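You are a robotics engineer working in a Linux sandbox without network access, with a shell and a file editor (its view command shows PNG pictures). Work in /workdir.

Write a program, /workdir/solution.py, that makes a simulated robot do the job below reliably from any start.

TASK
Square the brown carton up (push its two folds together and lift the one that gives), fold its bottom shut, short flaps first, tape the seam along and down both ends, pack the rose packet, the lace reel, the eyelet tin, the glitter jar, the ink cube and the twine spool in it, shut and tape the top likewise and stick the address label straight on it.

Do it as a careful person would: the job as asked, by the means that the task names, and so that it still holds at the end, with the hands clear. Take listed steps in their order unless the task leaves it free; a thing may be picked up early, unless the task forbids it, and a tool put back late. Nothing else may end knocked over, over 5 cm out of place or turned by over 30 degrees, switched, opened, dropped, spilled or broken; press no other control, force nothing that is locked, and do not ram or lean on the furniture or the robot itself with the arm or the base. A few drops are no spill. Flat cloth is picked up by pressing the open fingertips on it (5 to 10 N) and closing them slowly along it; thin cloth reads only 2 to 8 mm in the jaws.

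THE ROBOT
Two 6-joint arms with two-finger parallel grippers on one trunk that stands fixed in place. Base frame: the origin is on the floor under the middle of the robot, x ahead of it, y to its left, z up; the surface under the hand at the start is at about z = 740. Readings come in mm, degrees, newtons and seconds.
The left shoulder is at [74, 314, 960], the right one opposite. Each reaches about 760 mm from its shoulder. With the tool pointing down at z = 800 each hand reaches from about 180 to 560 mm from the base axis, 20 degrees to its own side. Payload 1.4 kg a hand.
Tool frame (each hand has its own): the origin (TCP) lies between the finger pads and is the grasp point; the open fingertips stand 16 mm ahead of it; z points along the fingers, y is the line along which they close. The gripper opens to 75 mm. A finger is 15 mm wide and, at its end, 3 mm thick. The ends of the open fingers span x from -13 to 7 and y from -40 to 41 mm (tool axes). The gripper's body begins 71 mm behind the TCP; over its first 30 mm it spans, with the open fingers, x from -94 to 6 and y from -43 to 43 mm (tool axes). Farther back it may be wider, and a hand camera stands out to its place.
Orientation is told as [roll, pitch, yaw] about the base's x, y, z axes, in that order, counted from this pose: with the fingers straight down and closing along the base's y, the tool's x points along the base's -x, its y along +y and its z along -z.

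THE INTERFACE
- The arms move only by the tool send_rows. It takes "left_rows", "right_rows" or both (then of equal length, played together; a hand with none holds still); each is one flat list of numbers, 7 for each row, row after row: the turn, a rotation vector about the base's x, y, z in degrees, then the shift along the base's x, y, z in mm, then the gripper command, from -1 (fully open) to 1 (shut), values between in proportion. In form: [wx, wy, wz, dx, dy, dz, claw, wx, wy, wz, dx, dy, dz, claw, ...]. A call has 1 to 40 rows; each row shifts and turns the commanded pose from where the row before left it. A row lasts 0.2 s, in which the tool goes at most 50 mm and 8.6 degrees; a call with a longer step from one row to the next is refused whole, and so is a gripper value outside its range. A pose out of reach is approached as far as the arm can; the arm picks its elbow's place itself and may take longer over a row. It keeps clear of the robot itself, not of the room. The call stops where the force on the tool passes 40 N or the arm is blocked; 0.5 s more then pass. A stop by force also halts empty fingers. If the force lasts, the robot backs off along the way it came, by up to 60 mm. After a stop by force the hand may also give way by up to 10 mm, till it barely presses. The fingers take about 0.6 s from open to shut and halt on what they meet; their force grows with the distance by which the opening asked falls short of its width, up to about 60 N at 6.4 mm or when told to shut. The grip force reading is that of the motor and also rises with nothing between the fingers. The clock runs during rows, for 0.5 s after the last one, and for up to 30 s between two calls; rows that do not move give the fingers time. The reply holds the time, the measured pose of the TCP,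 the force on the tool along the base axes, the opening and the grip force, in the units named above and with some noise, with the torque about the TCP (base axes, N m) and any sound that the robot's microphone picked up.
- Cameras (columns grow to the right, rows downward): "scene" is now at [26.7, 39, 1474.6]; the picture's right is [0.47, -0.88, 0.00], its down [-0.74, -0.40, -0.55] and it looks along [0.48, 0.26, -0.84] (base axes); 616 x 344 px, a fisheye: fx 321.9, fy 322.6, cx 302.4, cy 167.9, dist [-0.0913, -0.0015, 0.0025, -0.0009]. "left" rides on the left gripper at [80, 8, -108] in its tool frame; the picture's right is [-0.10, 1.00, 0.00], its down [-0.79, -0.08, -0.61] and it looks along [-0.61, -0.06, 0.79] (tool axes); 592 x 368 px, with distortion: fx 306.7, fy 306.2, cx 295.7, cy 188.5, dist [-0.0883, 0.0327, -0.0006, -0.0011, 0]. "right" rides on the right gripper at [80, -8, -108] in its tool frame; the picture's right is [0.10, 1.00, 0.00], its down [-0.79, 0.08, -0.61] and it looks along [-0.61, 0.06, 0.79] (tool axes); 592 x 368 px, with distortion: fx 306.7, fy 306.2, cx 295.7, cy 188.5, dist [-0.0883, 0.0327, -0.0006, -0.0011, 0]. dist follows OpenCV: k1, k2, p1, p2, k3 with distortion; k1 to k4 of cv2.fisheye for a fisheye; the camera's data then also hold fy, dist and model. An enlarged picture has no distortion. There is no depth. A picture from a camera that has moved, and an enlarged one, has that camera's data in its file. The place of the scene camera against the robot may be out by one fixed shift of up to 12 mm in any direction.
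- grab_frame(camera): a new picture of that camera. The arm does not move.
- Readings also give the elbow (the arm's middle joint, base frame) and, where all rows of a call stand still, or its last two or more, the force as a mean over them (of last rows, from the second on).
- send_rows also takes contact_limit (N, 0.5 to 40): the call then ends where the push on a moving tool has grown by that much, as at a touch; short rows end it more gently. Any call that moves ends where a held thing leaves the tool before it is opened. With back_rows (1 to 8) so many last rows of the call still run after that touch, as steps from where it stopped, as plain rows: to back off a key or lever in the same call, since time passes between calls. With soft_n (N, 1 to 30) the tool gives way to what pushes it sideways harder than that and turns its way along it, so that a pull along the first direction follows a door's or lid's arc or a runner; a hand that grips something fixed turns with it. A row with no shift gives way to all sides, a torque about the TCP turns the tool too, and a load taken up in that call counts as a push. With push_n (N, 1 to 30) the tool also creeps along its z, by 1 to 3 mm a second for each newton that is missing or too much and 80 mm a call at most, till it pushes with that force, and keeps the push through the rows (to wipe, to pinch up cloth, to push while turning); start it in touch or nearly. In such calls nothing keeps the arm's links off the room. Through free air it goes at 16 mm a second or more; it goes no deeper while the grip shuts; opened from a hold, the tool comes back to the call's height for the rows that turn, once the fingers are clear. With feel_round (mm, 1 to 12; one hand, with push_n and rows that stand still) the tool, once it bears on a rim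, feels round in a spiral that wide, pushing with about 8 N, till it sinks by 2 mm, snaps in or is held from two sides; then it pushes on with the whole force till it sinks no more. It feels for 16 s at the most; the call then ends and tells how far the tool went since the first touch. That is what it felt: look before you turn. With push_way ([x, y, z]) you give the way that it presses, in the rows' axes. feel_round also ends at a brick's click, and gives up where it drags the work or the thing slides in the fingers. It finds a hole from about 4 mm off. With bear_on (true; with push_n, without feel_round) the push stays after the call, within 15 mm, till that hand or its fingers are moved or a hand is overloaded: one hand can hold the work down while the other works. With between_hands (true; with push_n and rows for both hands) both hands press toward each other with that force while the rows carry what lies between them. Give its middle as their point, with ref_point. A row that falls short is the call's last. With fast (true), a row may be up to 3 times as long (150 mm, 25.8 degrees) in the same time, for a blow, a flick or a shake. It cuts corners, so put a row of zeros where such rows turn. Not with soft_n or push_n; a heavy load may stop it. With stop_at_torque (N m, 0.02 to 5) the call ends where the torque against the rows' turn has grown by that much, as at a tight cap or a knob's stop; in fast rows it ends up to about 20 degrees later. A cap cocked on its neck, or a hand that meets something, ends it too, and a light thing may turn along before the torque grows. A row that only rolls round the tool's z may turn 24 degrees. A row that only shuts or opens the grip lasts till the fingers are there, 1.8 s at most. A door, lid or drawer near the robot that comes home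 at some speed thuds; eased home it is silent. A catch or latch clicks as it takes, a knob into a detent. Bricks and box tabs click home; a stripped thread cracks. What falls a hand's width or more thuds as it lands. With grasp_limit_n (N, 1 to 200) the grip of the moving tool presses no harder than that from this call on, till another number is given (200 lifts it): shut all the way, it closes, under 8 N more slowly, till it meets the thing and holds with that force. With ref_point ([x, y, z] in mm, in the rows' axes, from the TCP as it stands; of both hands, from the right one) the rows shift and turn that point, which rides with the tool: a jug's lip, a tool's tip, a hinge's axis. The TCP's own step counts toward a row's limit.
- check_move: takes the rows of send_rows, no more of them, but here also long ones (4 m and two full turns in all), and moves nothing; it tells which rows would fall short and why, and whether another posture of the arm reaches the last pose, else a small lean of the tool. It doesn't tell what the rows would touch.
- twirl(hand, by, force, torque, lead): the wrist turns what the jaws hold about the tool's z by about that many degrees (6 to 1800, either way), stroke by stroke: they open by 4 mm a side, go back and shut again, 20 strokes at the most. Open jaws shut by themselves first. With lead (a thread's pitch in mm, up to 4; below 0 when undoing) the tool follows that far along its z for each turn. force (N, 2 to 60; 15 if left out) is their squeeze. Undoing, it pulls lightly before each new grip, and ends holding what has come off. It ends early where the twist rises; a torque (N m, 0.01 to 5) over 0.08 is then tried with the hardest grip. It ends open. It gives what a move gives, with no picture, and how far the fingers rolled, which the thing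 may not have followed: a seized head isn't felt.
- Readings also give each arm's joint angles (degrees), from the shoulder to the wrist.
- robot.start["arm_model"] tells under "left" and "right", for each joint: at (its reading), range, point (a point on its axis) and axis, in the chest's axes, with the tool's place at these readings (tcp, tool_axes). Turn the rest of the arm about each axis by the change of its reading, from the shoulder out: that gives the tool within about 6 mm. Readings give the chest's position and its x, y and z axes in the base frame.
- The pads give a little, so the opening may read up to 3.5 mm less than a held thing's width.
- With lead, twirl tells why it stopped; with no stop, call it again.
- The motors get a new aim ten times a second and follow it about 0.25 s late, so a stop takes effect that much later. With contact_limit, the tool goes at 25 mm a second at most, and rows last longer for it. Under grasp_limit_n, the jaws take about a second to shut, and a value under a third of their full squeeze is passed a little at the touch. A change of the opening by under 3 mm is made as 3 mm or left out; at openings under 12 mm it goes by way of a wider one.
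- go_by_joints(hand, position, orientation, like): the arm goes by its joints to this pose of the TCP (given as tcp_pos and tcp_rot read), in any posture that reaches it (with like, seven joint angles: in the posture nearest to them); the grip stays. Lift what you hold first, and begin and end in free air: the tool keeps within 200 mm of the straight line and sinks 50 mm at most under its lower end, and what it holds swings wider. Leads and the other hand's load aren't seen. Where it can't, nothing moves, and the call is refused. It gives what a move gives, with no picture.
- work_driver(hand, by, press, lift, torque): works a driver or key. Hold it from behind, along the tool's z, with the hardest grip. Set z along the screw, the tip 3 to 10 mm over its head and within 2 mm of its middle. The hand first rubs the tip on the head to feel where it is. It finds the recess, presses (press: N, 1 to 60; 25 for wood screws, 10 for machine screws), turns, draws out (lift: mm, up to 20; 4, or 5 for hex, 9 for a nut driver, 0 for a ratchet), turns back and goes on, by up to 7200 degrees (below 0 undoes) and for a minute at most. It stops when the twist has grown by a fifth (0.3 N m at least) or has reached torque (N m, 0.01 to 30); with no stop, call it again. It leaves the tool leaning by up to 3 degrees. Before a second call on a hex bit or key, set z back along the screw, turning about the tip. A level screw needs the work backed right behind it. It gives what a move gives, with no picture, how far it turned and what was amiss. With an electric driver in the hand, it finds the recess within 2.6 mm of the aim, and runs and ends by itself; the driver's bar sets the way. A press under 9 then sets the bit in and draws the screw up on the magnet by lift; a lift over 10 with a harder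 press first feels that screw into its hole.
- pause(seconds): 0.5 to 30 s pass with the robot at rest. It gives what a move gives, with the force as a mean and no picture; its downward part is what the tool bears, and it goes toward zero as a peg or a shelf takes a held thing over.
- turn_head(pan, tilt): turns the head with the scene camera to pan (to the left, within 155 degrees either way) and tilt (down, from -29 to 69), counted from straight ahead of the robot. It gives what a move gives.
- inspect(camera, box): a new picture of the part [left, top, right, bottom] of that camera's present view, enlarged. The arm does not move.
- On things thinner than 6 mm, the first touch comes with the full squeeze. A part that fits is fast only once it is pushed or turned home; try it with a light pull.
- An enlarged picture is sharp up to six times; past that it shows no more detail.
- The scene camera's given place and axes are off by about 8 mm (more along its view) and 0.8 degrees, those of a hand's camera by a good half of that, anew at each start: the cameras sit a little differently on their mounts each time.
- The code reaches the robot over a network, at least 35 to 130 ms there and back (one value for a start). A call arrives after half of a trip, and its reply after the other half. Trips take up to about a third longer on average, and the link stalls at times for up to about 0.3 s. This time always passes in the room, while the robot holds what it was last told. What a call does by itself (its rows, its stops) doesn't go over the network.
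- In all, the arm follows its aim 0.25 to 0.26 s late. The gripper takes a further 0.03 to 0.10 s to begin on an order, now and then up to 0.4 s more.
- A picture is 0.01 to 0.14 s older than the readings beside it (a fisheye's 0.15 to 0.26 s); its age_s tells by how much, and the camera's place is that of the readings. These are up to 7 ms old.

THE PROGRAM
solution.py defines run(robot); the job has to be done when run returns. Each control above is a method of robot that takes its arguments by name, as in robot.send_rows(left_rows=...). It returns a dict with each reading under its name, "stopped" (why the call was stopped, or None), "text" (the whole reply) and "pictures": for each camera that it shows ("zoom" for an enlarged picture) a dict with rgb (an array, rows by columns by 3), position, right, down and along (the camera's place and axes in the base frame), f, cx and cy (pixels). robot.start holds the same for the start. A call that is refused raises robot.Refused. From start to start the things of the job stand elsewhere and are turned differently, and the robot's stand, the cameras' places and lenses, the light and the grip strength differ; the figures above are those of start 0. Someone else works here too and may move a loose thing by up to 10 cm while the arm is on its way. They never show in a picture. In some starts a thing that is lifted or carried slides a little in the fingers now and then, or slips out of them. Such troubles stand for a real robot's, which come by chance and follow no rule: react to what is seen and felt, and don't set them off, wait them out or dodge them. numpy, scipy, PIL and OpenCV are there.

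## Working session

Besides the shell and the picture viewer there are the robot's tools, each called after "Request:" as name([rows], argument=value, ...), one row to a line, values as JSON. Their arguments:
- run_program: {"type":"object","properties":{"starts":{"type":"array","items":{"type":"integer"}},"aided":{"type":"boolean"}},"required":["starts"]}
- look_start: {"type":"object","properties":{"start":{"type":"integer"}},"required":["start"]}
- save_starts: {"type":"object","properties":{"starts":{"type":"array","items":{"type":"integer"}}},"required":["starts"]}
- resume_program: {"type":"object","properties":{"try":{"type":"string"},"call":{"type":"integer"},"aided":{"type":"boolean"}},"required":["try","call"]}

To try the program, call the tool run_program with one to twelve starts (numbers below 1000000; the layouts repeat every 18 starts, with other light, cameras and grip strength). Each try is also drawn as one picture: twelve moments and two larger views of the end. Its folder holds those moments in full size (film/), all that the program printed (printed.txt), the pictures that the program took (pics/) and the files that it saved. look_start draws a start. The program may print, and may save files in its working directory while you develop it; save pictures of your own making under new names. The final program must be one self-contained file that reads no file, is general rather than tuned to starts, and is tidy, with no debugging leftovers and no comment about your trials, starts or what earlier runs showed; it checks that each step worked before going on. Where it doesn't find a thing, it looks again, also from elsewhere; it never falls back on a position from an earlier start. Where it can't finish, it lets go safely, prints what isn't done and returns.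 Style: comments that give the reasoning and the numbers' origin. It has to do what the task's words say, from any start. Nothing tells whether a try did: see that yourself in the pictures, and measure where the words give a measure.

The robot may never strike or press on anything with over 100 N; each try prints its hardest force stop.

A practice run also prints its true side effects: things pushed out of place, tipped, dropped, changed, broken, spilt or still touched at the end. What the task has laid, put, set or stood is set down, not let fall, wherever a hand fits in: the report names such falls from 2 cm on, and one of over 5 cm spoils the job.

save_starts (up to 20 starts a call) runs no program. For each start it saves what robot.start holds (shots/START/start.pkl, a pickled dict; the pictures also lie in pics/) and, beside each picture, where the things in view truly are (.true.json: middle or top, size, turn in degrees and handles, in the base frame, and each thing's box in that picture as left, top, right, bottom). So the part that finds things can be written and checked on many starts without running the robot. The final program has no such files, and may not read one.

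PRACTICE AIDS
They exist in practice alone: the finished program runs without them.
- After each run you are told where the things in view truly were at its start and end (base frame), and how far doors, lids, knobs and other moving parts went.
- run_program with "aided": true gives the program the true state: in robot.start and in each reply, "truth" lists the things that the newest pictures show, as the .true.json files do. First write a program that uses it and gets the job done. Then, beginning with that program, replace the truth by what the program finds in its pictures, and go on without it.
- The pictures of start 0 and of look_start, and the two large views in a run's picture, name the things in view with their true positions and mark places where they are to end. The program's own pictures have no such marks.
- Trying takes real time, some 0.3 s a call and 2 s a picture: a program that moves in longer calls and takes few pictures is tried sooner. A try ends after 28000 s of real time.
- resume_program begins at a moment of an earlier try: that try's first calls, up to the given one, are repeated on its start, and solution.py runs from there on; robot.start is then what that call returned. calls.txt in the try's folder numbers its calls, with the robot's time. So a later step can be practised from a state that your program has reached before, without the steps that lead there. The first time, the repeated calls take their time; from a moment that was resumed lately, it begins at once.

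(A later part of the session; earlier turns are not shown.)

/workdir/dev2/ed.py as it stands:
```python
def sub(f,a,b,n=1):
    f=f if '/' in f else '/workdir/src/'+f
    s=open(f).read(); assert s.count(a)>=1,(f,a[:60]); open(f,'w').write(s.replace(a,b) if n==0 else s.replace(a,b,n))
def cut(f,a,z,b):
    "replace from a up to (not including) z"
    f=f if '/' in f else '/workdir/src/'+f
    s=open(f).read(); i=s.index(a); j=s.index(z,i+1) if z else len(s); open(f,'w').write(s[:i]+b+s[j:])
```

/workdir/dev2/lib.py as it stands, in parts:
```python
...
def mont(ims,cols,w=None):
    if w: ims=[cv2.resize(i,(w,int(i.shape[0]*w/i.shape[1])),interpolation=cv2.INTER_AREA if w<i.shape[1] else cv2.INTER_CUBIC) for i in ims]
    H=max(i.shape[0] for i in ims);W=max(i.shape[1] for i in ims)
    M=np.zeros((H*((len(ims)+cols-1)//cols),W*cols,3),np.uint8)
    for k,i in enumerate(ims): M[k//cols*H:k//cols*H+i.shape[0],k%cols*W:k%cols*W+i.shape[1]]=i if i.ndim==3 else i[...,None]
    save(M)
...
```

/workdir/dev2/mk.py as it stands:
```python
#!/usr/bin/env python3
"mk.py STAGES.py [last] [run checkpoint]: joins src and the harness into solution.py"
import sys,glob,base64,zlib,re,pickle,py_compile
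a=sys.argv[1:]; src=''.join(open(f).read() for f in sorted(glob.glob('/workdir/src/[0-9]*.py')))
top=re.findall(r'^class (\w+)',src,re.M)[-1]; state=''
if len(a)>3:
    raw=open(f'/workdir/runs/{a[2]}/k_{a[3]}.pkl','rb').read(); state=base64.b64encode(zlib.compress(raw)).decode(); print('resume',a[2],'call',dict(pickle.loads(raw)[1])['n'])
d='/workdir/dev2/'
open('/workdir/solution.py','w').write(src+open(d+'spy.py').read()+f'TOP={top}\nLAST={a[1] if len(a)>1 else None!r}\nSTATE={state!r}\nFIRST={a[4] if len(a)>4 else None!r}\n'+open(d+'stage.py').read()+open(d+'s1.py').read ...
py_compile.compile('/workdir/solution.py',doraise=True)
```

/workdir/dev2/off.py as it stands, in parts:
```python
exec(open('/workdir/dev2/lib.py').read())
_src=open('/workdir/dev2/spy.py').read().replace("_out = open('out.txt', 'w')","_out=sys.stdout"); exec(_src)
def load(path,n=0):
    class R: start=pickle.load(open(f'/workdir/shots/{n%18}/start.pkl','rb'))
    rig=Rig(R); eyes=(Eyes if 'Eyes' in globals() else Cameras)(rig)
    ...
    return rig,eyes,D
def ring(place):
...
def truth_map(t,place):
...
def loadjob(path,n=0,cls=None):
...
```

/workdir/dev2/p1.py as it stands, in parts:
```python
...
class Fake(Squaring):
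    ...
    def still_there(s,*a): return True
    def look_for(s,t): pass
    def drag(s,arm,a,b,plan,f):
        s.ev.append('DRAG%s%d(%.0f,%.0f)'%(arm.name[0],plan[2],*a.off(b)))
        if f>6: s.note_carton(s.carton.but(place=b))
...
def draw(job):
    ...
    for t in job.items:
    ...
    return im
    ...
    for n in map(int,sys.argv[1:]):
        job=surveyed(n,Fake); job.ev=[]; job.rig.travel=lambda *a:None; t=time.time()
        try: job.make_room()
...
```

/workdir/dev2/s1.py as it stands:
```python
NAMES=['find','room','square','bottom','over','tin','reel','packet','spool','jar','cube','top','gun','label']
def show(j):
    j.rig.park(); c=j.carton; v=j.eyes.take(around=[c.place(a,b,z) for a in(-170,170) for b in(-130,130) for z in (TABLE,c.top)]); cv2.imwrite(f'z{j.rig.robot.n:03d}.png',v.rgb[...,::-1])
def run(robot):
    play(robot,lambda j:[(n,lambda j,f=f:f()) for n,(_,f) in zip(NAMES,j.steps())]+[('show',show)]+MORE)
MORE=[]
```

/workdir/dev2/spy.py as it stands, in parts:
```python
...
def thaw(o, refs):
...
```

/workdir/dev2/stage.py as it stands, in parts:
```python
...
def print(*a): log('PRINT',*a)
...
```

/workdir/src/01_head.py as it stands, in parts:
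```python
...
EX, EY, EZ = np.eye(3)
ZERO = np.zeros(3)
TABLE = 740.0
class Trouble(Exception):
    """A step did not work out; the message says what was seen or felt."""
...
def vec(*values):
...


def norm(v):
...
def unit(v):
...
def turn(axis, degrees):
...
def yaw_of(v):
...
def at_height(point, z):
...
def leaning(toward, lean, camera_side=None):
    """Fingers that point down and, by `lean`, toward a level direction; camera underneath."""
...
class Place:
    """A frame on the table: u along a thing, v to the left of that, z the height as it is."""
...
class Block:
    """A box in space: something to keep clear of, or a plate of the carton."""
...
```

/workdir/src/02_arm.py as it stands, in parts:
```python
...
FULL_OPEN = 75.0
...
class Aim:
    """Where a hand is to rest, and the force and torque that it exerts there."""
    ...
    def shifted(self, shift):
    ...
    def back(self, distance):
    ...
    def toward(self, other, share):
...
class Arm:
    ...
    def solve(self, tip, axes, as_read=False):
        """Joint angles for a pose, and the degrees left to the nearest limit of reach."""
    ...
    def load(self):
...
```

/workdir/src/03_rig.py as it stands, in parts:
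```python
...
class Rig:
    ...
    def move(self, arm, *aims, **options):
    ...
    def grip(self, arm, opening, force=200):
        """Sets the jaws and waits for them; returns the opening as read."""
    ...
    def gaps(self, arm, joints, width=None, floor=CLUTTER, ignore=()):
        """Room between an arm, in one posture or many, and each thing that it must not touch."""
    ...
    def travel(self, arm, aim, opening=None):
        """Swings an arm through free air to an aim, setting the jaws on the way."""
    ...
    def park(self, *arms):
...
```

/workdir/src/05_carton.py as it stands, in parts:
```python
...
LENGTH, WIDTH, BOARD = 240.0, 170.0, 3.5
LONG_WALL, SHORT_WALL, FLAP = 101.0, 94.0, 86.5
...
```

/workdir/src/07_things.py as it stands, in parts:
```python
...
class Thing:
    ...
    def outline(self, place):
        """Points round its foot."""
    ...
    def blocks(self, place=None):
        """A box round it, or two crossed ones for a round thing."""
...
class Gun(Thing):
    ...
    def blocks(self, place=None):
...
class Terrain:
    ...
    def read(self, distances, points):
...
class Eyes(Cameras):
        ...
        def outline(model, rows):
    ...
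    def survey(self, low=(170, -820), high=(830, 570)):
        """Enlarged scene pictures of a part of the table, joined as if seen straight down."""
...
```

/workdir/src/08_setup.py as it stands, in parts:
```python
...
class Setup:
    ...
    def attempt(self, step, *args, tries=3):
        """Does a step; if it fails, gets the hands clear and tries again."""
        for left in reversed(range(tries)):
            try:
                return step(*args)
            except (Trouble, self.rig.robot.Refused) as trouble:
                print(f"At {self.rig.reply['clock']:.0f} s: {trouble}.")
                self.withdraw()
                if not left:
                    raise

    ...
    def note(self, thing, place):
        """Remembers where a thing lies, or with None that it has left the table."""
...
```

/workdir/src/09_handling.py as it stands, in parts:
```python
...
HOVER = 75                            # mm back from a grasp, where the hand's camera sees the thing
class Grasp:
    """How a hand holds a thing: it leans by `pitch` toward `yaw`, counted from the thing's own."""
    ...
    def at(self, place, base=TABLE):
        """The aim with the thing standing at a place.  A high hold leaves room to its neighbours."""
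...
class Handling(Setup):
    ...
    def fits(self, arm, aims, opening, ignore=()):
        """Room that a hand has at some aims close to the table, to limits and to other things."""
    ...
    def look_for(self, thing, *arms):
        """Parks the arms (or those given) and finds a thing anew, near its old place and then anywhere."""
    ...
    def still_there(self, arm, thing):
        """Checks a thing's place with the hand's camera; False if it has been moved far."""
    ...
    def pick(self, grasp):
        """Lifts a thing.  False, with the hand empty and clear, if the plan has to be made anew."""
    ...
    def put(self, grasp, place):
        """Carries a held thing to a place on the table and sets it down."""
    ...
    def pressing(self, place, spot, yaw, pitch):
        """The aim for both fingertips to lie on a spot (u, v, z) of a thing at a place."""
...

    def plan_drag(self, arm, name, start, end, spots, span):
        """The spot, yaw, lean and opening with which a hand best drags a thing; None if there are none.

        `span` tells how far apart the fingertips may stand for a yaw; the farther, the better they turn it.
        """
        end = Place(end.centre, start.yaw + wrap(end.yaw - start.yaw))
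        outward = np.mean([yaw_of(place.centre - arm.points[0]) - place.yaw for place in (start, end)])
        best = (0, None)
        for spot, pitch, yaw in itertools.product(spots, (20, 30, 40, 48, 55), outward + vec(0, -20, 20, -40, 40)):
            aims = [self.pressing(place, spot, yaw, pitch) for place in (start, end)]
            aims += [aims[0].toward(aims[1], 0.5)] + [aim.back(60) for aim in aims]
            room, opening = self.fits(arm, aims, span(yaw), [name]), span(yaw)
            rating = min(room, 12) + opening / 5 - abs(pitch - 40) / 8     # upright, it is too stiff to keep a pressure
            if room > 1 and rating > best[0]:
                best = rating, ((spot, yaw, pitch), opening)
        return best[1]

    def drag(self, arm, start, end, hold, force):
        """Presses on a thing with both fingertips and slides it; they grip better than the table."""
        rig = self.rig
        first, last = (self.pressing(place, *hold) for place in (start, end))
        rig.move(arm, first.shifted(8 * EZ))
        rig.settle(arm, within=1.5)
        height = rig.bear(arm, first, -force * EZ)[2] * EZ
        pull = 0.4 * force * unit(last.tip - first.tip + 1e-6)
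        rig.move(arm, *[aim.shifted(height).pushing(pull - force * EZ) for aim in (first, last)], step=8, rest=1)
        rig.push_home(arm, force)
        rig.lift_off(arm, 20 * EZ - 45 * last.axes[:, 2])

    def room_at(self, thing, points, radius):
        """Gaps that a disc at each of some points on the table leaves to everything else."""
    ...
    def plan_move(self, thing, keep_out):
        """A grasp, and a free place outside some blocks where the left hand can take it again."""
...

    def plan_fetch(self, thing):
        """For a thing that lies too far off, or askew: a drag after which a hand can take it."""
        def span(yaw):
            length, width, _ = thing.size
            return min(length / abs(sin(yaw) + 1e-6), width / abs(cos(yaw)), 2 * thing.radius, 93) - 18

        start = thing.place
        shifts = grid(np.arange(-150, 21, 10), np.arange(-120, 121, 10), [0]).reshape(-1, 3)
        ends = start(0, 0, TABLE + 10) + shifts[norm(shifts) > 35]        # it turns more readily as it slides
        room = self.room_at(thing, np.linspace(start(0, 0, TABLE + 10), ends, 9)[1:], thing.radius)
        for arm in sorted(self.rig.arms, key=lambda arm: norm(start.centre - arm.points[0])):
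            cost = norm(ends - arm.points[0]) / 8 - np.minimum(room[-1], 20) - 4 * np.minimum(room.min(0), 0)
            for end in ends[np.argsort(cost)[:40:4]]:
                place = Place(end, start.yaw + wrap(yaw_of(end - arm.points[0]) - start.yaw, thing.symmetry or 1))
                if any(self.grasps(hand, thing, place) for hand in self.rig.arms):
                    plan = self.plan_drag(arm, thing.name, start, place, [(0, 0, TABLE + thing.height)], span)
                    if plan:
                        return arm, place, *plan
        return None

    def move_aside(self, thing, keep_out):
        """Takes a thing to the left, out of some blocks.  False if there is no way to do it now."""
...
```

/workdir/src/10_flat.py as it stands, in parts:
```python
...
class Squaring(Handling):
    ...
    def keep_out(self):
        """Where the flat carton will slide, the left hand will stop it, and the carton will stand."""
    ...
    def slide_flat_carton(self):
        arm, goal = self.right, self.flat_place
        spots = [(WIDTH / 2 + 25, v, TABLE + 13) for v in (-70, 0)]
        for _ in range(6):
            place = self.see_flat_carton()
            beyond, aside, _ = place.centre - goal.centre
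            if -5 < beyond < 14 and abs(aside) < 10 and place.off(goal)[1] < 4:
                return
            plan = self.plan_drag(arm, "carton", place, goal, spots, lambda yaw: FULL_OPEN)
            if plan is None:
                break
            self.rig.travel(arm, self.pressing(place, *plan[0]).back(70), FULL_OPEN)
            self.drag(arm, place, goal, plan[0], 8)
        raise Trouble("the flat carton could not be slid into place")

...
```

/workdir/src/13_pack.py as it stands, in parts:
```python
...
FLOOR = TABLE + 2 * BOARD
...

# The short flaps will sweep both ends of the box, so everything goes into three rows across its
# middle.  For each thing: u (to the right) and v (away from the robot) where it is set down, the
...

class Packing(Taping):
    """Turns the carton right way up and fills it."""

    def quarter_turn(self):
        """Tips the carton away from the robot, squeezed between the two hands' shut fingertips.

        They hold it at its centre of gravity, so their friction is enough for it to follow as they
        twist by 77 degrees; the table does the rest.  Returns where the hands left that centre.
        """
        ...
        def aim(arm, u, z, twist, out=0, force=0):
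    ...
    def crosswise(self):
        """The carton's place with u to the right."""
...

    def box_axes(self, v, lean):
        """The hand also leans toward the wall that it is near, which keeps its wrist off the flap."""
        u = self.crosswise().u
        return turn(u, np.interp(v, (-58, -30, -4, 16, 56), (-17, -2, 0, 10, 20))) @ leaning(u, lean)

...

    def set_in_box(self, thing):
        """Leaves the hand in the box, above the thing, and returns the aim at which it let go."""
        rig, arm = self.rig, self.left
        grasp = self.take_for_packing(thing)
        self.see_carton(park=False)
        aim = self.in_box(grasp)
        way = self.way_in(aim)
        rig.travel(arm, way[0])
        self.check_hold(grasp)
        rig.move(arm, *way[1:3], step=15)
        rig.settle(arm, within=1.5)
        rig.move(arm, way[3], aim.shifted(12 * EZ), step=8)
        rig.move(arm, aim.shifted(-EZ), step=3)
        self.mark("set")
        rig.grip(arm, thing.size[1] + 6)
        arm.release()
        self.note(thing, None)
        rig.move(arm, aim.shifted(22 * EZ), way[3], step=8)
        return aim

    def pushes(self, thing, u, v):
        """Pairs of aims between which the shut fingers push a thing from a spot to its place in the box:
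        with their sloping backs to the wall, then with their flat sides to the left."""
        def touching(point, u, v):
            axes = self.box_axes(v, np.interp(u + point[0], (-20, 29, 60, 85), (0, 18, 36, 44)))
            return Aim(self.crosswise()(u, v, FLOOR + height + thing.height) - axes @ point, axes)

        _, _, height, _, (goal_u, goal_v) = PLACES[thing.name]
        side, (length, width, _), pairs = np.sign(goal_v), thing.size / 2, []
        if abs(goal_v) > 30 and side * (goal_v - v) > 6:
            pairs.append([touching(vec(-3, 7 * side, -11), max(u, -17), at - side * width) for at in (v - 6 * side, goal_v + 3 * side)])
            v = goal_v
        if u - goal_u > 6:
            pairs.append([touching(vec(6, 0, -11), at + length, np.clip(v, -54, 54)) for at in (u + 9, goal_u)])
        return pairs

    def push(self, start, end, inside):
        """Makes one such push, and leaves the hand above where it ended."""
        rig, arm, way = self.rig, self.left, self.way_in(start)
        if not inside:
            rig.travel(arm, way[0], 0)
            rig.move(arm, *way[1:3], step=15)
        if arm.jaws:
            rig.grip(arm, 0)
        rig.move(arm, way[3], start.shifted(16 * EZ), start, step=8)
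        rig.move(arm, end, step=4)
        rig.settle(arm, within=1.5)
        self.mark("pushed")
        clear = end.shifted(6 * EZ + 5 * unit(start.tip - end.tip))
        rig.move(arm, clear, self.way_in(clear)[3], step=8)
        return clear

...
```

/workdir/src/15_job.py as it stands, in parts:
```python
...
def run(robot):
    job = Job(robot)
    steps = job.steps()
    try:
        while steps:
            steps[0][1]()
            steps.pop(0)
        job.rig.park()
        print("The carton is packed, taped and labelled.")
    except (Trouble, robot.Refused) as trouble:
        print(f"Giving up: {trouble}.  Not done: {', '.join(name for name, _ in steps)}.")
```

```bash
cd /workdir; cat > /tmp/e.py <<'E'
exec(open('/workdir/dev2/ed.py').read())
f='13_pack.py'
cut(f,"# The short flaps will sweep","class Packing",'''
# The short flaps will sweep both ends of the box, so everything goes across its middle: four things
# on the floor and two on top of them.  For each: u (to the right) and v (away from the robot) where
# it is set down, the height above the floor that it stands at, and how the hand has to lean there
# (to the right, and away) to get its camera and its wrist between the flaps.  The hand cannot get
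# to the long walls, so the first two are then pushed there, to the v that is given last.
PLACES = {"twine spool": (0, 6, -2, 5, 6, 62), "rose packet": (3, -12, 0, 7, 1, -59),
          "glitter jar": (-10, 3, -1, 2, 6, None), "ink cube": (36, 9, 0, 20, 8, None),
          "eyelet tin": (-4, 33, 36, 2, 13, None), "lace reel": (-4, -33, 36, 4, -10, None)}


''')
cut(f,"    def box_axes(self","    def set_in_box",'''    def box_axes(self, lean, roll):
        u = self.crosswise().u
        return turn(u, roll) @ leaning(u, lean)

    def in_box(self, grasp):
        """The aim that sets a held thing on its place, tilted as far as the hand leans otherwise than it did."""
        box, thing = self.crosswise(), grasp.thing
        u, v, height, lean, roll, _ = PLACES[thing.name]
        upright = grasp.at(Place(ZERO, box.yaw - grasp.yaw), 0)
        rotation = self.box_axes(lean, roll) @ upright.axes.T
        foot = box(u, v, FLOOR + height + thing.size[0] / 2 * norm(rotation[:2, 2]))
        return Aim(foot + rotation @ upright.tip, rotation @ upright.axes)

    def take_for_packing(self, thing):
        """Picks a thing up with a lean that suits its place in the box."""
        def tilt(grasp):
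            return abs(grasp.pitch - PLACES[thing.name][3])

        box = self.crosswise()
        round_carton = [Block(box(200, 0, TABLE), box.axes, (LENGTH / 2 + 255, 190, 50))]
        for _ in range(6):
            grasps = [grasp for grasp in self.grasps(self.left, thing, thing.place) if tilt(grasp) < 17]
            if not grasps and not self.move_aside(thing, round_carton):
                break
            if grasps and self.pick(grasp := min(grasps, key=lambda grasp: tilt(grasp) // 5)):
                return grasp
        raise Trouble(f"the left hand gets no hold on the {thing.name}")

''')
cut(f,"    def pushes(self","    def push(self",'''    def pushes(self, thing, u, v):
        """Pairs of aims between which the shut fingers push a thing from a spot to its place in the box:
        with their sloping backs to a wall, and with their flat sides out of the right flap's way."""
        def touching(point, u, v):
            axes = self.box_axes(np.interp(u + point[0], (-20, 29, 60, 85), (0, 18, 36, 44)), np.interp(v, (-58, -30, -4, 16, 56), (-17, -2, 0, 10, 20)))
            return Aim(self.crosswise()(u, v, FLOOR + top) - axes @ point, axes)

        goal, _, height, _, _, wall = PLACES[thing.name]
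        (length, width, _), top, pairs = thing.size / 2, height + thing.height, []
        if wall and abs(wall) - abs(v) > 5:
            side = np.sign(wall)
            pairs.append([touching(vec(-3, 7 * side, -11), u, at - side * width) for at in (v - 6 * side, wall + 2 * side)])
        elif u + length > LENGTH / 2 - np.sqrt(FLAP**2 - (SHORT_WALL - BOARD / 2 - top)**2):
            pairs.append([touching(vec(6, 0, -11), at + length, np.clip(v, -54, 54)) for at in (u + 9, goal)])
        return pairs

''')
E
python3 /tmp/e.py; sed -n '/def set_in_box/,$p' src/13_pack.py | head -5
```

```text
    def set_in_box(self, thing):
        """Leaves the hand in the box, above the thing, and returns the aim at which it let go."""
        rig, arm = self.rig, self.left
        grasp = self.take_for_packing(thing)
        self.see_carton(park=False)
```

```bash
cd /workdir; cat > /tmp/e.py <<'E'
exec(open('/workdir/dev2/ed.py').read())
f='09_handling.py'
cut(f,"    def plan_drag(","    def drag(",'''    def plan_drag(self, arm, start, end, spots):
        """The spot, yaw and lean with which a hand best drags the carton; None if there are none."""
        outward = np.mean([yaw_of(place.centre - arm.points[0]) - place.yaw for place in (start, end)])
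        best = (-np.inf, None)
        # Upright, the hand is too stiff to keep a pressure; past 40 degrees its pads are off the board.
        for hold in itertools.product(spots, outward + vec(0, -20, 20, -40, 40), (40, 30, 20)):
            aims = [self.pressing(place, *hold) for place in (start, end)]
            aims += [aims[0].toward(aims[1], 0.5)] + [aim.back(60) for aim in aims]
            room = self.fits(arm, aims, FULL_OPEN, ["carton"])
            if room > 1 and min(room, 12) + hold[2] / 8 > best[0]:
                best = min(room, 12) + hold[2] / 8, hold
        return best[1]

''')
cut(f,"    def plan_fetch(",None,'''    def plan_turn(self, thing):
        """Far off, a hand can only take an oblong thing end on.  A push on its near side, close to one
        end, swings it about the other: the arm, the aims of that push and the place that it leads to."""
        start, (length, width, _) = thing.place, thing.size / 2
        for arm in sorted(self.rig.arms, key=lambda arm: norm(start.centre - arm.points[0])):
            outward = unit(at_height(start.centre - arm.points[0], 0))
            near = -np.sign(outward @ start.v)
            for swing, end, lean in itertools.product((35, 50, 20), np.sign(outward @ start.u) * vec(1, -1), (40, 30, 48)):
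                pivot = start(-end * length, 0, 0)
                places = [Place(pivot + turn(EZ, angle) @ (start.centre - pivot), start.yaw + angle)
                          for angle in -end * near * swing * vec(0, 0, 0.5, 1)]
                aims = [Aim(place(end * (length - 12), near * (width + gap), TABLE + 20), leaning(outward, lean))
                        for place, gap in zip(places, (14, 5, 5, 5))]
                aims = [aims[0].back(HOVER), *aims, aims[-1].back(HOVER)]
                if (self.room_at(thing, np.concatenate([thing.outline(place) for place in places[2:]]), 0).min() > 0
                        and self.fits(arm, aims, 0, [thing.name]) > 1 and self.grasps(arm, thing, places[-1])):
                    return arm, aims, places[-1]
        return None

    def move_aside(self, thing, keep_out):
        """Takes a thing to the left, out of some blocks.  False if there is no way to do it now."""
        rig = self.rig
        for _ in range(5):
            if move := self.plan_move(thing, keep_out):
                rig.park(*[arm for arm in rig.arms if arm is not move[0].arm])
                if self.pick(move[0]):
                    self.put(*move)
                    return True
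            elif thing.symmetry and not any(self.grasps(arm, thing, thing.place) for arm in rig.arms) and (push := self.plan_turn(thing)):
                arm, aims, place = push
                rig.park(*[other for other in rig.arms if other is not arm])
                rig.travel(arm, aims[0], FULL_OPEN)
                if self.still_there(arm, thing):
                    rig.grip(arm, 0)
                    rig.move(arm, *aims[1:], step=6)
                    self.note(thing, place)
                    self.look_for(thing)
            else:
                break
        return False
''')
f='10_flat.py'
sub(f,'''            plan = self.plan_drag(arm, "carton", place, goal, spots, lambda yaw: FULL_OPEN)
            if plan is None:
                break
            self.rig.travel(arm, self.pressing(place, *plan[0]).back(70), FULL_OPEN)
            self.drag(arm, place, goal, plan[0], 8)
''','''            hold = self.plan_drag(arm, place, goal, spots)
            if hold is None:
                break
            self.rig.travel(arm, self.pressing(place, *hold).back(70), FULL_OPEN)
            self.drag(arm, place, goal, hold, 8)
''')
f='/workdir/dev2/p1.py'
sub(f,"    def look_for(s,t): pass","""    def look_for(s,t): pass
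    def plan_turn(s,t):
        r=super().plan_turn(t); s.ev.append('TURN'+(str((r[0].name,r[2].centre[:2].round(),round(r[2].yaw))) if r else 'none')); return r""")
sub(f,"job.rig.travel=lambda *a:None;","job.rig.travel=job.rig.grip=job.rig.move=lambda *a,**k:None;")
E
python3 /tmp/e.py; cat dev2/lib.py | head -20; python3 dev2/p1.py 22 4 26 5 14 11
```

```text
import glob,pickle,json,sys,time,os
exec(''.join(open(f).read() for f in sorted(glob.glob('/workdir/src/[0-9]*.py'))))
np.set_printoptions(precision=1,suppress=True,linewidth=190)
def save(im,name='/tmp/a.png'): cv2.imwrite(name,np.ascontiguousarray(im[...,::-1]))
def mont(ims,cols,w=None):
    if w: ims=[cv2.resize(i,(w,int(i.shape[0]*w/i.shape[1])),interpolation=cv2.INTER_AREA if w<i.shape[1] else cv2.INTER_CUBIC) for i in ims]
    H=max(i.shape[0] for i in ims);W=max(i.shape[1] for i in ims)
    M=np.zeros((H*((len(ims)+cols-1)//cols),W*cols,3),np.uint8)
    for k,i in enumerate(ims): M[k//cols*H:k//cols*H+i.shape[0],k%cols*W:k%cols*W+i.shape[1]]=i if i.ndim==3 else i[...,None]
    save(M)
def dots(im,px,col=(255,0,255),k=1,r=1):
    for u in px: cv2.circle(im,(int((u[0]+.5)*k*16-8),int((u[1]+.5)*k*16-8)),r*16,col,-1,cv2.LINE_AA,4)
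    return im
def text(im,s):
    im=im.copy(); cv2.putText(im,s,(4,18),0,.55,(255,255,0),2); return im
22 [417. -30.] -45.0 TURN('right', array([ 634., -114.]), 51) ket:r35 eel:l0 ube:l0 DRAGr40(60,6) 3s ket[0] eel[0] tin[0] ube[0] jar[0] ool[0]
4 [402. -30.] -45.0 TURN('right', array([ 632., -115.]), 51) ket:r35 eel:l0 ube:l0 DRAGr40(65,6) 2s ket[0] eel[0] tin[0] ube[0] jar[0] ool[0]
26 [408. -30.] -45.0 ube:r25 ool:l25 ket:l0 eel:l0 jar:l0 DRAGr40(161,16) 3s ket[5] eel[0] tin[0] ube[5] jar[0] ool[0]
5 [405. -20.] -45.0 ube:l30 eel:l0 ket:l0 ool:l0 DRAGr40(76,6) 3s ket[0] eel[-5] tin[0] ube[0] jar[0] ool[0]
14 [458. -30.] -45.0 ube:r40 ool:l0 ket:l40 eel:l0 DRAGr40(137,1) 3s ket[25] eel[0] tin[40] ube[0] jar[0] ool[0]
11 [414. 100.] 20.0 ube:l45 TURN('left', array([681., 185.]), 141) ket:l40 jar:l0 eel:l0 DRAGr40(47,12) 3s ket[5] eel[0] tin[0] ube[0] jar[0] ool[20]
```

```bash
cd /workdir; cat > /tmp/e.py <<'E'
exec(open('/workdir/dev2/ed.py').read())
sub('08_setup.py',"except (Trouble, self.rig.robot.Refused) as trouble:","except (Trouble, self.rig.robot.Refused, ValueError) as trouble:       # the last from a fit to an empty picture")
sub('15_job.py',"except (Trouble, robot.Refused) as trouble:","except (Trouble, robot.Refused, ValueError) as trouble:")
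sub('/workdir/dev2/s1.py',"'tin','reel','packet','spool','jar','cube'","'spool','packet','jar','cube','tin','reel'")
E
python3 /tmp/e.py; cat src/14_label.py; cd dev2; ./mk.py s1.py
```

```text
# ------------------------------------------------------------------------------ the label

class Labelling(Packing):
    """Sticks the label where the instruction card shows it: lengthwise, midway along one flap."""

    def take_label(self):
        """Pinches the 22 mm that jut out of the feeder, and peels the rest off."""
        rig, arm = self.rig, self.right
        self.look_for(self.label)
        feeder = self.feeder()
        aim = Aim(feeder(-45, 0, TABLE + self.label.height), leaning(feeder.u, 65, -feeder.v))
        rig.travel(arm, aim.shifted(12 * EZ - 50 * feeder.u), 30)
        rig.move(arm, aim.shifted(-20 * feeder.u))
        rig.settle(arm)
        rig.move(arm, aim, step=5)
        rig.settle(arm, within=1.2)
        rig.grip(arm, 0, PINCH)
        self.mark("label")
        rig.move(arm, aim.shifted(15 * EZ), aim.shifted(50 * EZ - 10 * feeder.u), step=4)
        rig.move(arm, aim.shifted(130 * EZ - 70 * feeder.u))
        arm.take(vec((0, 0, 35, 42), (0, 20, 80, 45)))
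        rig.obstacles[self.label.name] = []
        if arm.width < 0.2:
            arm.release()
            raise Trouble("the fingers missed the label")

    def lay_label(self):
        """The drooping far edge sticks first; the hand then swings down round it and slips out."""
        rig, arm, place = self.rig, self.right, self.seam()

        def at(u, above):
            return Aim(place(u, -43, self.carton.top + above), leaning(place.u, 62, -place.v))

        rig.travel(arm, at(-15, 125))
        rig.move(arm, at(-15, 85))
        rig.settle(arm)
        rig.move(arm, at(-19, 64), at(-29, 45), at(-37, 25), at(-42, 9), step=3)
        arm.jaws = 12
        arm.release()
        rig.move(arm, at(-42, 14), rest=5)
        rig.move(arm, at(-55, 13), at(-75, 14), step=3)
        rig.move(arm, at(-110, 70))

    def label_on_carton(self):
        place, top = self.see_carton().place, self.carton.top
        view = self.eyes.take(around=[place(u, v, top) for u in (-140, 140) for v in (-110, 110)])
        return self.eyes.find(view, self.label, place.centre, 80, base=top - self.label.height)

    def stick_label(self):
        rig, arm = self.rig, self.right
        if not self.label_on_carton():
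            if not len(arm.cargo) or arm.width < 0.2:
                self.take_label()
            self.lay_label()
        found = self.label_on_carton()
        if not found:
            raise Trouble("the label is not on the carton")
        place = Place(found.centre, wrap(found.yaw, 180))
        # Dabs, for wiping would drag the carton along.
        dabs = [self.pressing(place, (u, 0, self.carton.top), 0, 15) for u in np.linspace(46, -46, 5)]
        rig.travel(arm, dabs[0].shifted(60 * EZ), 44)
        for aim in dabs:
            rig.move(arm, aim.shifted(8 * EZ))
            rig.bear(arm, aim, -10 * EZ)
            self.mark("dab")
            rig.lift_off(arm, 10 * EZ)
        rig.shift(arm, 50 * EZ)
        askew = abs(wrap(place.yaw - self.carton.place.yaw, 180))
        if askew > 5:
            print(f"The label sits {askew:.0f} degrees askew.")
```

Request:
run_program(starts=[40,29], aided=true)

```text
start 40: the program ran to its end; ended at 265 s after 140 calls; force stops 0; side effects: none; picture: runs/090_start40/film.png
truly, at the start (base frame, mm): brown carton middle [413.0, -99.0, 742.0], turned -98.0 degrees; rose packet middle [594.0, -120.0, 757.0], turned -95.0 degrees; brown carton inside top [369.0, -94.0, 828.0], turned -98.0 degrees; lace reel middle [300.0, 111.0, 753.0], turned -5.0 degrees; eyelet tin middle [248.0, 195.0, 753.0], turned 177.0 degrees; glitter jar middle [523.0, 183.0, 759.0], turned -97.0 degrees; ink cube middle [386.0, 158.0, 752.0], turned -32.0 degrees; twine spool middle [528.0, 278.0, 759.0], turned 117.0 degrees; address label middle [626.0, -309.0, 815.0], turned -55.0 degrees; brown carton left bottom flap middle [329.0, -53.0, 749.0], turned to 0.0 degrees (shut 90.0, open 0.0); brown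 carton front bottom flap middle [320.0, -87.0, 742.0], turned to 0.0 degrees (shut 90.0, open 0.0); brown carton left wall middle [418.0, -65.0, 749.0], turned to 2.0 degrees (shut 90.0, open 0.0); brown carton back bottom flap middle [298.0, -255.0, 752.0], turned to 0.0 degrees (shut 90.0, open 0.0); brown carton back wall middle [391.0, -268.0, 752.0], turned to 178.0 degrees (shut 90.0, open 0.0); brown carton left top flap middle [507.0, -77.0, 749.0], turned to 0.0 degrees (shut 90.0, open 0.0); brown carton front top flap middle [506.0, -112.0, 742.0], turned to 0.0 degrees (shut 90.0, open 0.0)
truly, at the end (base frame, mm): brown carton middle [413.0, -39.0, 742.0], turned -94.0 degrees; rose packet middle [619.0, -127.0, 757.0], turned -121.0 degrees; brown carton inside top [368.0, -36.0, 828.0], turned -94.0 degrees; lace reel middle [315.0, 251.0, 753.0], turned 52.0 degrees; eyelet tin middle [248.0, 195.0, 753.0], turned 177.0 degrees; glitter jar middle [523.0, 183.0, 759.0], turned -97.0 degrees; ink cube middle [453.0, 248.0, 752.0], turned -8.0 degrees; twine spool middle [528.0, 278.0, 759.0], turned 117.0 degrees; address label middle [626.0, -309.0, 815.0], turned -55.0 degrees; second stapler arm middle [416.0, 385.0, 781.0], turned to -0.0 degrees (shut 0.0, open 9.0); red tape gun middle [435.0, -522.0, 769.0], turned 1.0 degrees; parcel tape roll middle [435.0, -690.0, 764.0], turned -90.0 degrees; stapler middle [415.0, 385.0, 756.0], turned -5.0 degrees
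truly, parts that move: brown carton left bottom flap turns from 90 (shut) to 0 (open) degrees: 0 at the start, 0 to 0 on the way, 0 at the end; brown carton front bottom flap turns from 90 (shut) to 0 (open) degrees: 0 at the start, 0 to 0 on the way, 0 at the end; brown carton left wall turns from 90 (shut) to 0 (open) degrees: 2 at the start, 2 to 2 on the way, 2 at the end; brown carton back bottom flap turns from 90 (shut) to 0 (open) degrees: 0 at the start, 0 to 0.5 on the way, 0.4 at the end; brown carton back wall turns from 90 (shut) to 0 (open) degrees: 178 at the start, 178 to 178 on the way, 178 at the end; brown carton left top flap turns from 90 (shut) to 0 (open) degrees: 0 at the start, 0 to 0 on the way, 0 at the end; brown carton front top flap turns from 90 (shut) to 0 (open) degrees: 0 at the start, 0 to 0 on the way, 0 at the end; second stapler arm turns from 0 (shut) to 9 (open) degrees: -0 at the start, -0 to -0 on the way, -0 at the end

start 29: the program ran to its end; ended at 276 s after 135 calls; force stops 0; side effects: none; picture: runs/090_start29/film.png
truly, at the start (base frame, mm): brown carton middle [443.0, 57.0, 742.0], turned -103.0 degrees; rose packet middle [652.0, 161.0, 757.0], turned 89.0 degrees; brown carton inside top [399.0, 66.0, 828.0], turned -103.0 degrees; lace reel middle [484.0, 319.0, 753.0], turned 60.0 degrees; eyelet tin middle [329.0, 282.0, 753.0], turned -167.0 degrees; glitter jar middle [486.0, 235.0, 759.0], turned 110.0 degrees; ink cube middle [664.0, 12.0, 752.0], turned 163.0 degrees; twine spool middle [613.0, 270.0, 759.0], turned -22.0 degrees; address label middle [748.0, -164.0, 815.0], turned -88.0 degrees; brown carton back bottom flap middle [314.0, -89.0, 752.0], turned to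 0.0 degrees (shut 90.0, open 0.0); brown carton back wall middle [406.0, -109.0, 752.0], turned to 178.0 degrees (shut 90.0, open 0.0); brown carton left bottom flap middle [363.0, 110.0, 749.0], turned to 0.0 degrees (shut 90.0, open 0.0); brown carton front bottom flap middle [351.0, 77.0, 742.0], turned to 0.0 degrees (shut 90.0, open 0.0); brown carton back top flap middle [498.0, -130.0, 752.0], turned to 0.0 degrees (shut 90.0, open 0.0); brown carton left wall middle [450.0, 91.0, 749.0], turned to 2.0 degrees (shut 90.0, open 0.0); brown carton front top flap middle [534.0, 36.0, 742.0], turned to 0.0 degrees (shut 90.0, open 0.0)
truly, at the end (base frame, mm): brown carton middle [423.0, 93.0, 742.0], turned -93.0 degrees; rose packet middle [689.0, 173.0, 757.0], turned 126.0 degrees; brown carton inside top [378.0, 95.0, 828.0], turned -93.0 degrees; lace reel middle [320.0, 368.0, 753.0], turned 71.0 degrees; eyelet tin middle [329.0, 282.0, 753.0], turned -167.0 degrees; glitter jar middle [403.0, 380.0, 759.0], turned 132.0 degrees; ink cube middle [474.0, 413.0, 752.0], turned -165.0 degrees; twine spool middle [613.0, 270.0, 759.0], turned -22.0 degrees; address label middle [748.0, -164.0, 815.0], turned -88.0 degrees; second stapler arm middle [467.0, 485.0, 781.0], turned to -0.0 degrees (shut 0.0, open 9.0); parcel tape roll middle [485.0, -590.0, 764.0], turned -90.0 degrees; stapler middle [465.0, 485.0, 756.0], turned -5.0 degrees
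truly, parts that move: brown carton back bottom flap turns from 90 (shut) to 0 (open) degrees: 0 at the start, 0 to 0.4 on the way, 0.4 at the end; brown carton back wall turns from 90 (shut) to 0 (open) degrees: 178 at the start, 178 to 178 on the way, 178 at the end; brown carton left bottom flap turns from 90 (shut) to 0 (open) degrees: 0 at the start, 0 to 0 on the way, 0 at the end; brown carton front bottom flap turns from 90 (shut) to 0 (open) degrees: 0 at the start, 0 to 0 on the way, 0 at the end; brown carton back top flap turns from 90 (shut) to 0 (open) degrees: 0 at the start, 0 to 0 on the way, 0 at the end; brown carton left wall turns from 90 (shut) to 0 (open) degrees: 2 at the start, 2 to 2 on the way, 2 at the end; brown carton front top flap turns from 90 (shut) to 0 (open) degrees: 0 at the start, 0 to 0 on the way, 0 at the end; second stapler arm turns from 0 (shut) to 9 (open) degrees: -0 at the start, -0 to -0 on the way, -0 at the end
```

```bash
cd /workdir; dev2/lg 090_start40 200; dev2/lg 090_start29 200
```

```text
 ok calibrate 69 t125
 ok survey 78 t131
== find call 78 t131
  pick lace reel left 0 True 52.9 score 0.82 90
  put [321. 256.]
  pick ink cube left 0 True 49.7 score 0.46 101
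  put [457. 256.]
  flat [428.8 -90.8] -96.3 [413.0, -99.0, 742.0]
  drag [428.8 -90.8] -96.3 [417. -30.] -90.0 (((110.0, -70, 753.0), np.float64(146.4677386898519), 40), 8)
  flat [442.7 -38.1] -100.4 [428.0, -47.0, 742.0]
  drag [442.7 -38.1] -100.4 [417. -30.] -90.0 (((110.0, -70, 753.0), np.float64(150.92229997500033), 40), 8)
  flat [426.8 -30. ] -92.6 [413.0, -39.0, 742.0]
PRINT At 262 s: the rose packet cannot be got out of the way.
 line 1627, in make_room
  @ trouble 136 t262 [413.0, -39.0, 742.0] -94.0 0
  flat [426.8 -30. ] -92.6 [413.0, -39.0, 742.0]
PRINT At 262 s: the rose packet cannot be got out of the way.
 line 1627, in make_room
  @ trouble 139 t262 [413.0, -39.0, 742.0] -94.0 0
  File "solution.py", line 2716, in <lambda>
  File "solution.py", line 2556, in <lambda>
  File "solution.py", line 2667, in attempt
  File "solution.py", line 1264, in attempt
  File "solution.py", line 1627, in make_room
<run_path>.Trouble: the rose packet cannot be got out of the way
  @ fail 140 t262 [413.0, -39.0, 742.0] -94.0 0
== fail call 140 t262
real 273
 ok calibrate 69 t133
 ok survey 77 t133
== find call 77 t133
  pick ink cube left 45 True 49.6 score 0.44 83
  put [465. 416.]
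  pick glitter jar left 0 True 44.0 score 0.77 101
  put [393. 384.]
  pick lace reel left 0 True 53.3 score 0.79 112
  put [313. 368.]
  flat [441.4  61.4] -101.5 [443.0, 57.0, 742.0]
  drag [441.4  61.4] -101.5 [414. 100.] -90.0 (((110.0, -70, 753.0), np.float64(141.74687150135566), 40), 8)
  flat [420.7  97.6] -91.6 [423.0, 93.0, 742.0]
PRINT At 274 s: the rose packet cannot be got out of the way.
 line 1627, in make_room
  @ trouble 131 t274 [423.0, 93.0, 742.0] -93.0 0
  flat [420.7  97.6] -91.6 [423.0, 93.0, 742.0]
PRINT At 274 s: the rose packet cannot be got out of the way.
 line 1627, in make_room
  @ trouble 134 t274 [423.0, 93.0, 742.0] -93.0 0
  File "solution.py", line 2716, in <lambda>
  File "solution.py", line 2556, in <lambda>
  File "solution.py", line 2667, in attempt
  File "solution.py", line 1264, in attempt
  File "solution.py", line 1627, in make_room
<run_path>.Trouble: the rose packet cannot be got out of the way
  @ fail 135 t274 [423.0, 93.0, 742.0] -93.0 0
== fail call 135 t274
real 283
```

```bash
cd /workdir; cat > /tmp/d.py <<'E'
exec(open('/workdir/dev2/p1.py').read().split("if __name__")[0])
ims=[]
for n in (40,29):
    job,D=loadjob(f'/workdir/runs/090_start{n}/k_fail.pkl',n,Fake); job.ev=[]
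    job.view=thaw(pickle.load(open(f'/workdir/runs/090_start{n}/survey.pkl','rb')),{})
    t=job.items[0]; print(n,t.place.centre,t.place.yaw,job.rig.terrain.near_edge,job.plan_move(t,job.keep_out()),job.plan_turn(t))
    for arm in job.rig.arms:
        print(arm.name,norm(at_height(arm.points[0],0)-t.place.centre),yaw_of(t.place.centre-arm.points[0]),[g.pitch for g in job.grasps(arm,t,t.place)])
        for p in (30,35,40,45,50):
          for y in (0,180):
            g=Grasp(arm,t,y,p); a=g.at(t.place); aims=a,a.back(HOVER),a.shifted(50*EZ)
            if arm.room(a)>-25: print('  ',p,y,vec(*[arm.room(x) for x in aims]),job.rig.gaps(arm,[arm.solve(x.tip,x.axes)[0] for x in aims],g.opening,TABLE-8,[t.name]).min(0))
    print([k for k,v in job.rig.obstacles.items() if v])
    ims.append(draw(job))
mont(ims,2)
E
python3 /tmp/d.py
```

```text
40 [ 636.3 -114.4    0. ] 60.21414097779043 216.0 None None
left 709.7865446237561 -35.716631911957016 []
right 605.4490364491585 17.855674818847138 []
   30 0 [-3.2  4.  -6.4] [539.2  23.6   0.4   8.8  29.2 184.1  36.8 392.1 398.6 315.  240.7 330.8  13.1 262. ]
   35 0 [ 4.2 13.3  1.3] [535.6  24.3  -4.6  11.3  33.7 169.5  31.9 397.6 403.9 320.6 246.2 336.1   6.9 265.6]
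   40 0 [11.5 22.3  8.9] [534.   24.5  -3.5  14.9  29.9 156.4  30.4 400.4 405.  325.2 251.4 341.6   5.4 259.7]
   45 0 [18.3 30.9 16.2] [532.6  24.7  -2.4  18.5  18.5 145.2  21.8 403.2 405.4 329.8 256.5 347.1   4.4 248.4]
   50 0 [24.8 38.9 23.3] [533.3  22.3  -1.2  22.1   7.8 136.5  15.2 404.8 405.9 332.4 260.8 352.6   3.8 238.2]
['back', 'carton', 'tape gun', 'address label', 'rose packet', 'lace reel', 'eyelet tin', 'ink cube', 'glitter jar', 'twine spool', 'feeder']
29 [685.4 182.5   0. ] 127.13212298444154 252.0 None None
left 636.3335923285053 -10.638723626204134 []
   30 180 [-18.7 -11.4 -21.9] [575.1  21.   27.7  30.3  50.  385.3 249.7 177.1 162.8 121.2 162.7  22.3 231.3 271.7]
   35 180 [-11.2  -1.9 -14.2] [580.4  22.7  14.4  21.9  61.7 391.8 250.9 173.  159.9 123.9 170.9  11.2 231.4 271. ]
   40 180 [-3.9  7.2 -6.6] [577.4  24.1   2.1  11.9  72.8 399.  253.1 167.9 156.1 119.1 165.1   0.3 232.7 269.7]
   45 180 [ 3.1 15.8  0.8] [575.3  24.7  -3.7   8.5  78.  404.9 257.7 199.2 190.7 103.1 153.5 -11.4 236.8 269.2]
   50 180 [ 9.7 24.   8. ] [574.7  22.3  -3.6  12.9  75.5 409.  264.  218.5 206.   88.5 144.  -23.2 243.4 258.5]
right 789.9037208447517 37.65192200349389 []
['back', 'carton', 'tape gun', 'address label', 'rose packet', 'lace reel', 'eyelet tin', 'ink cube', 'glitter jar', 'twine spool', 'feeder']
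```

View /tmp/a.png

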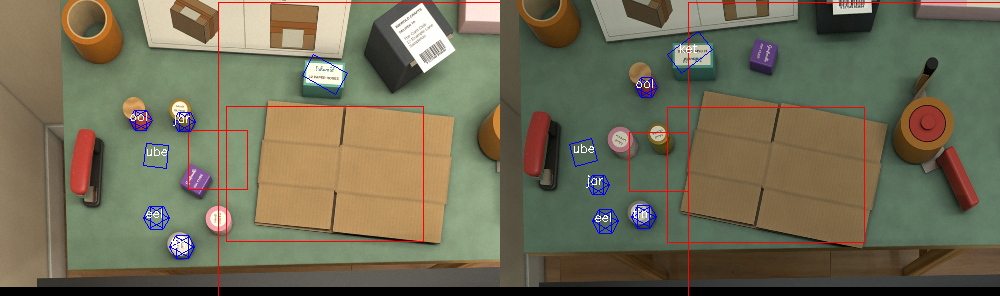

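```bash
cd /workdir/dev2; ./mk.py s1.py find
```

```text
(no output)
```

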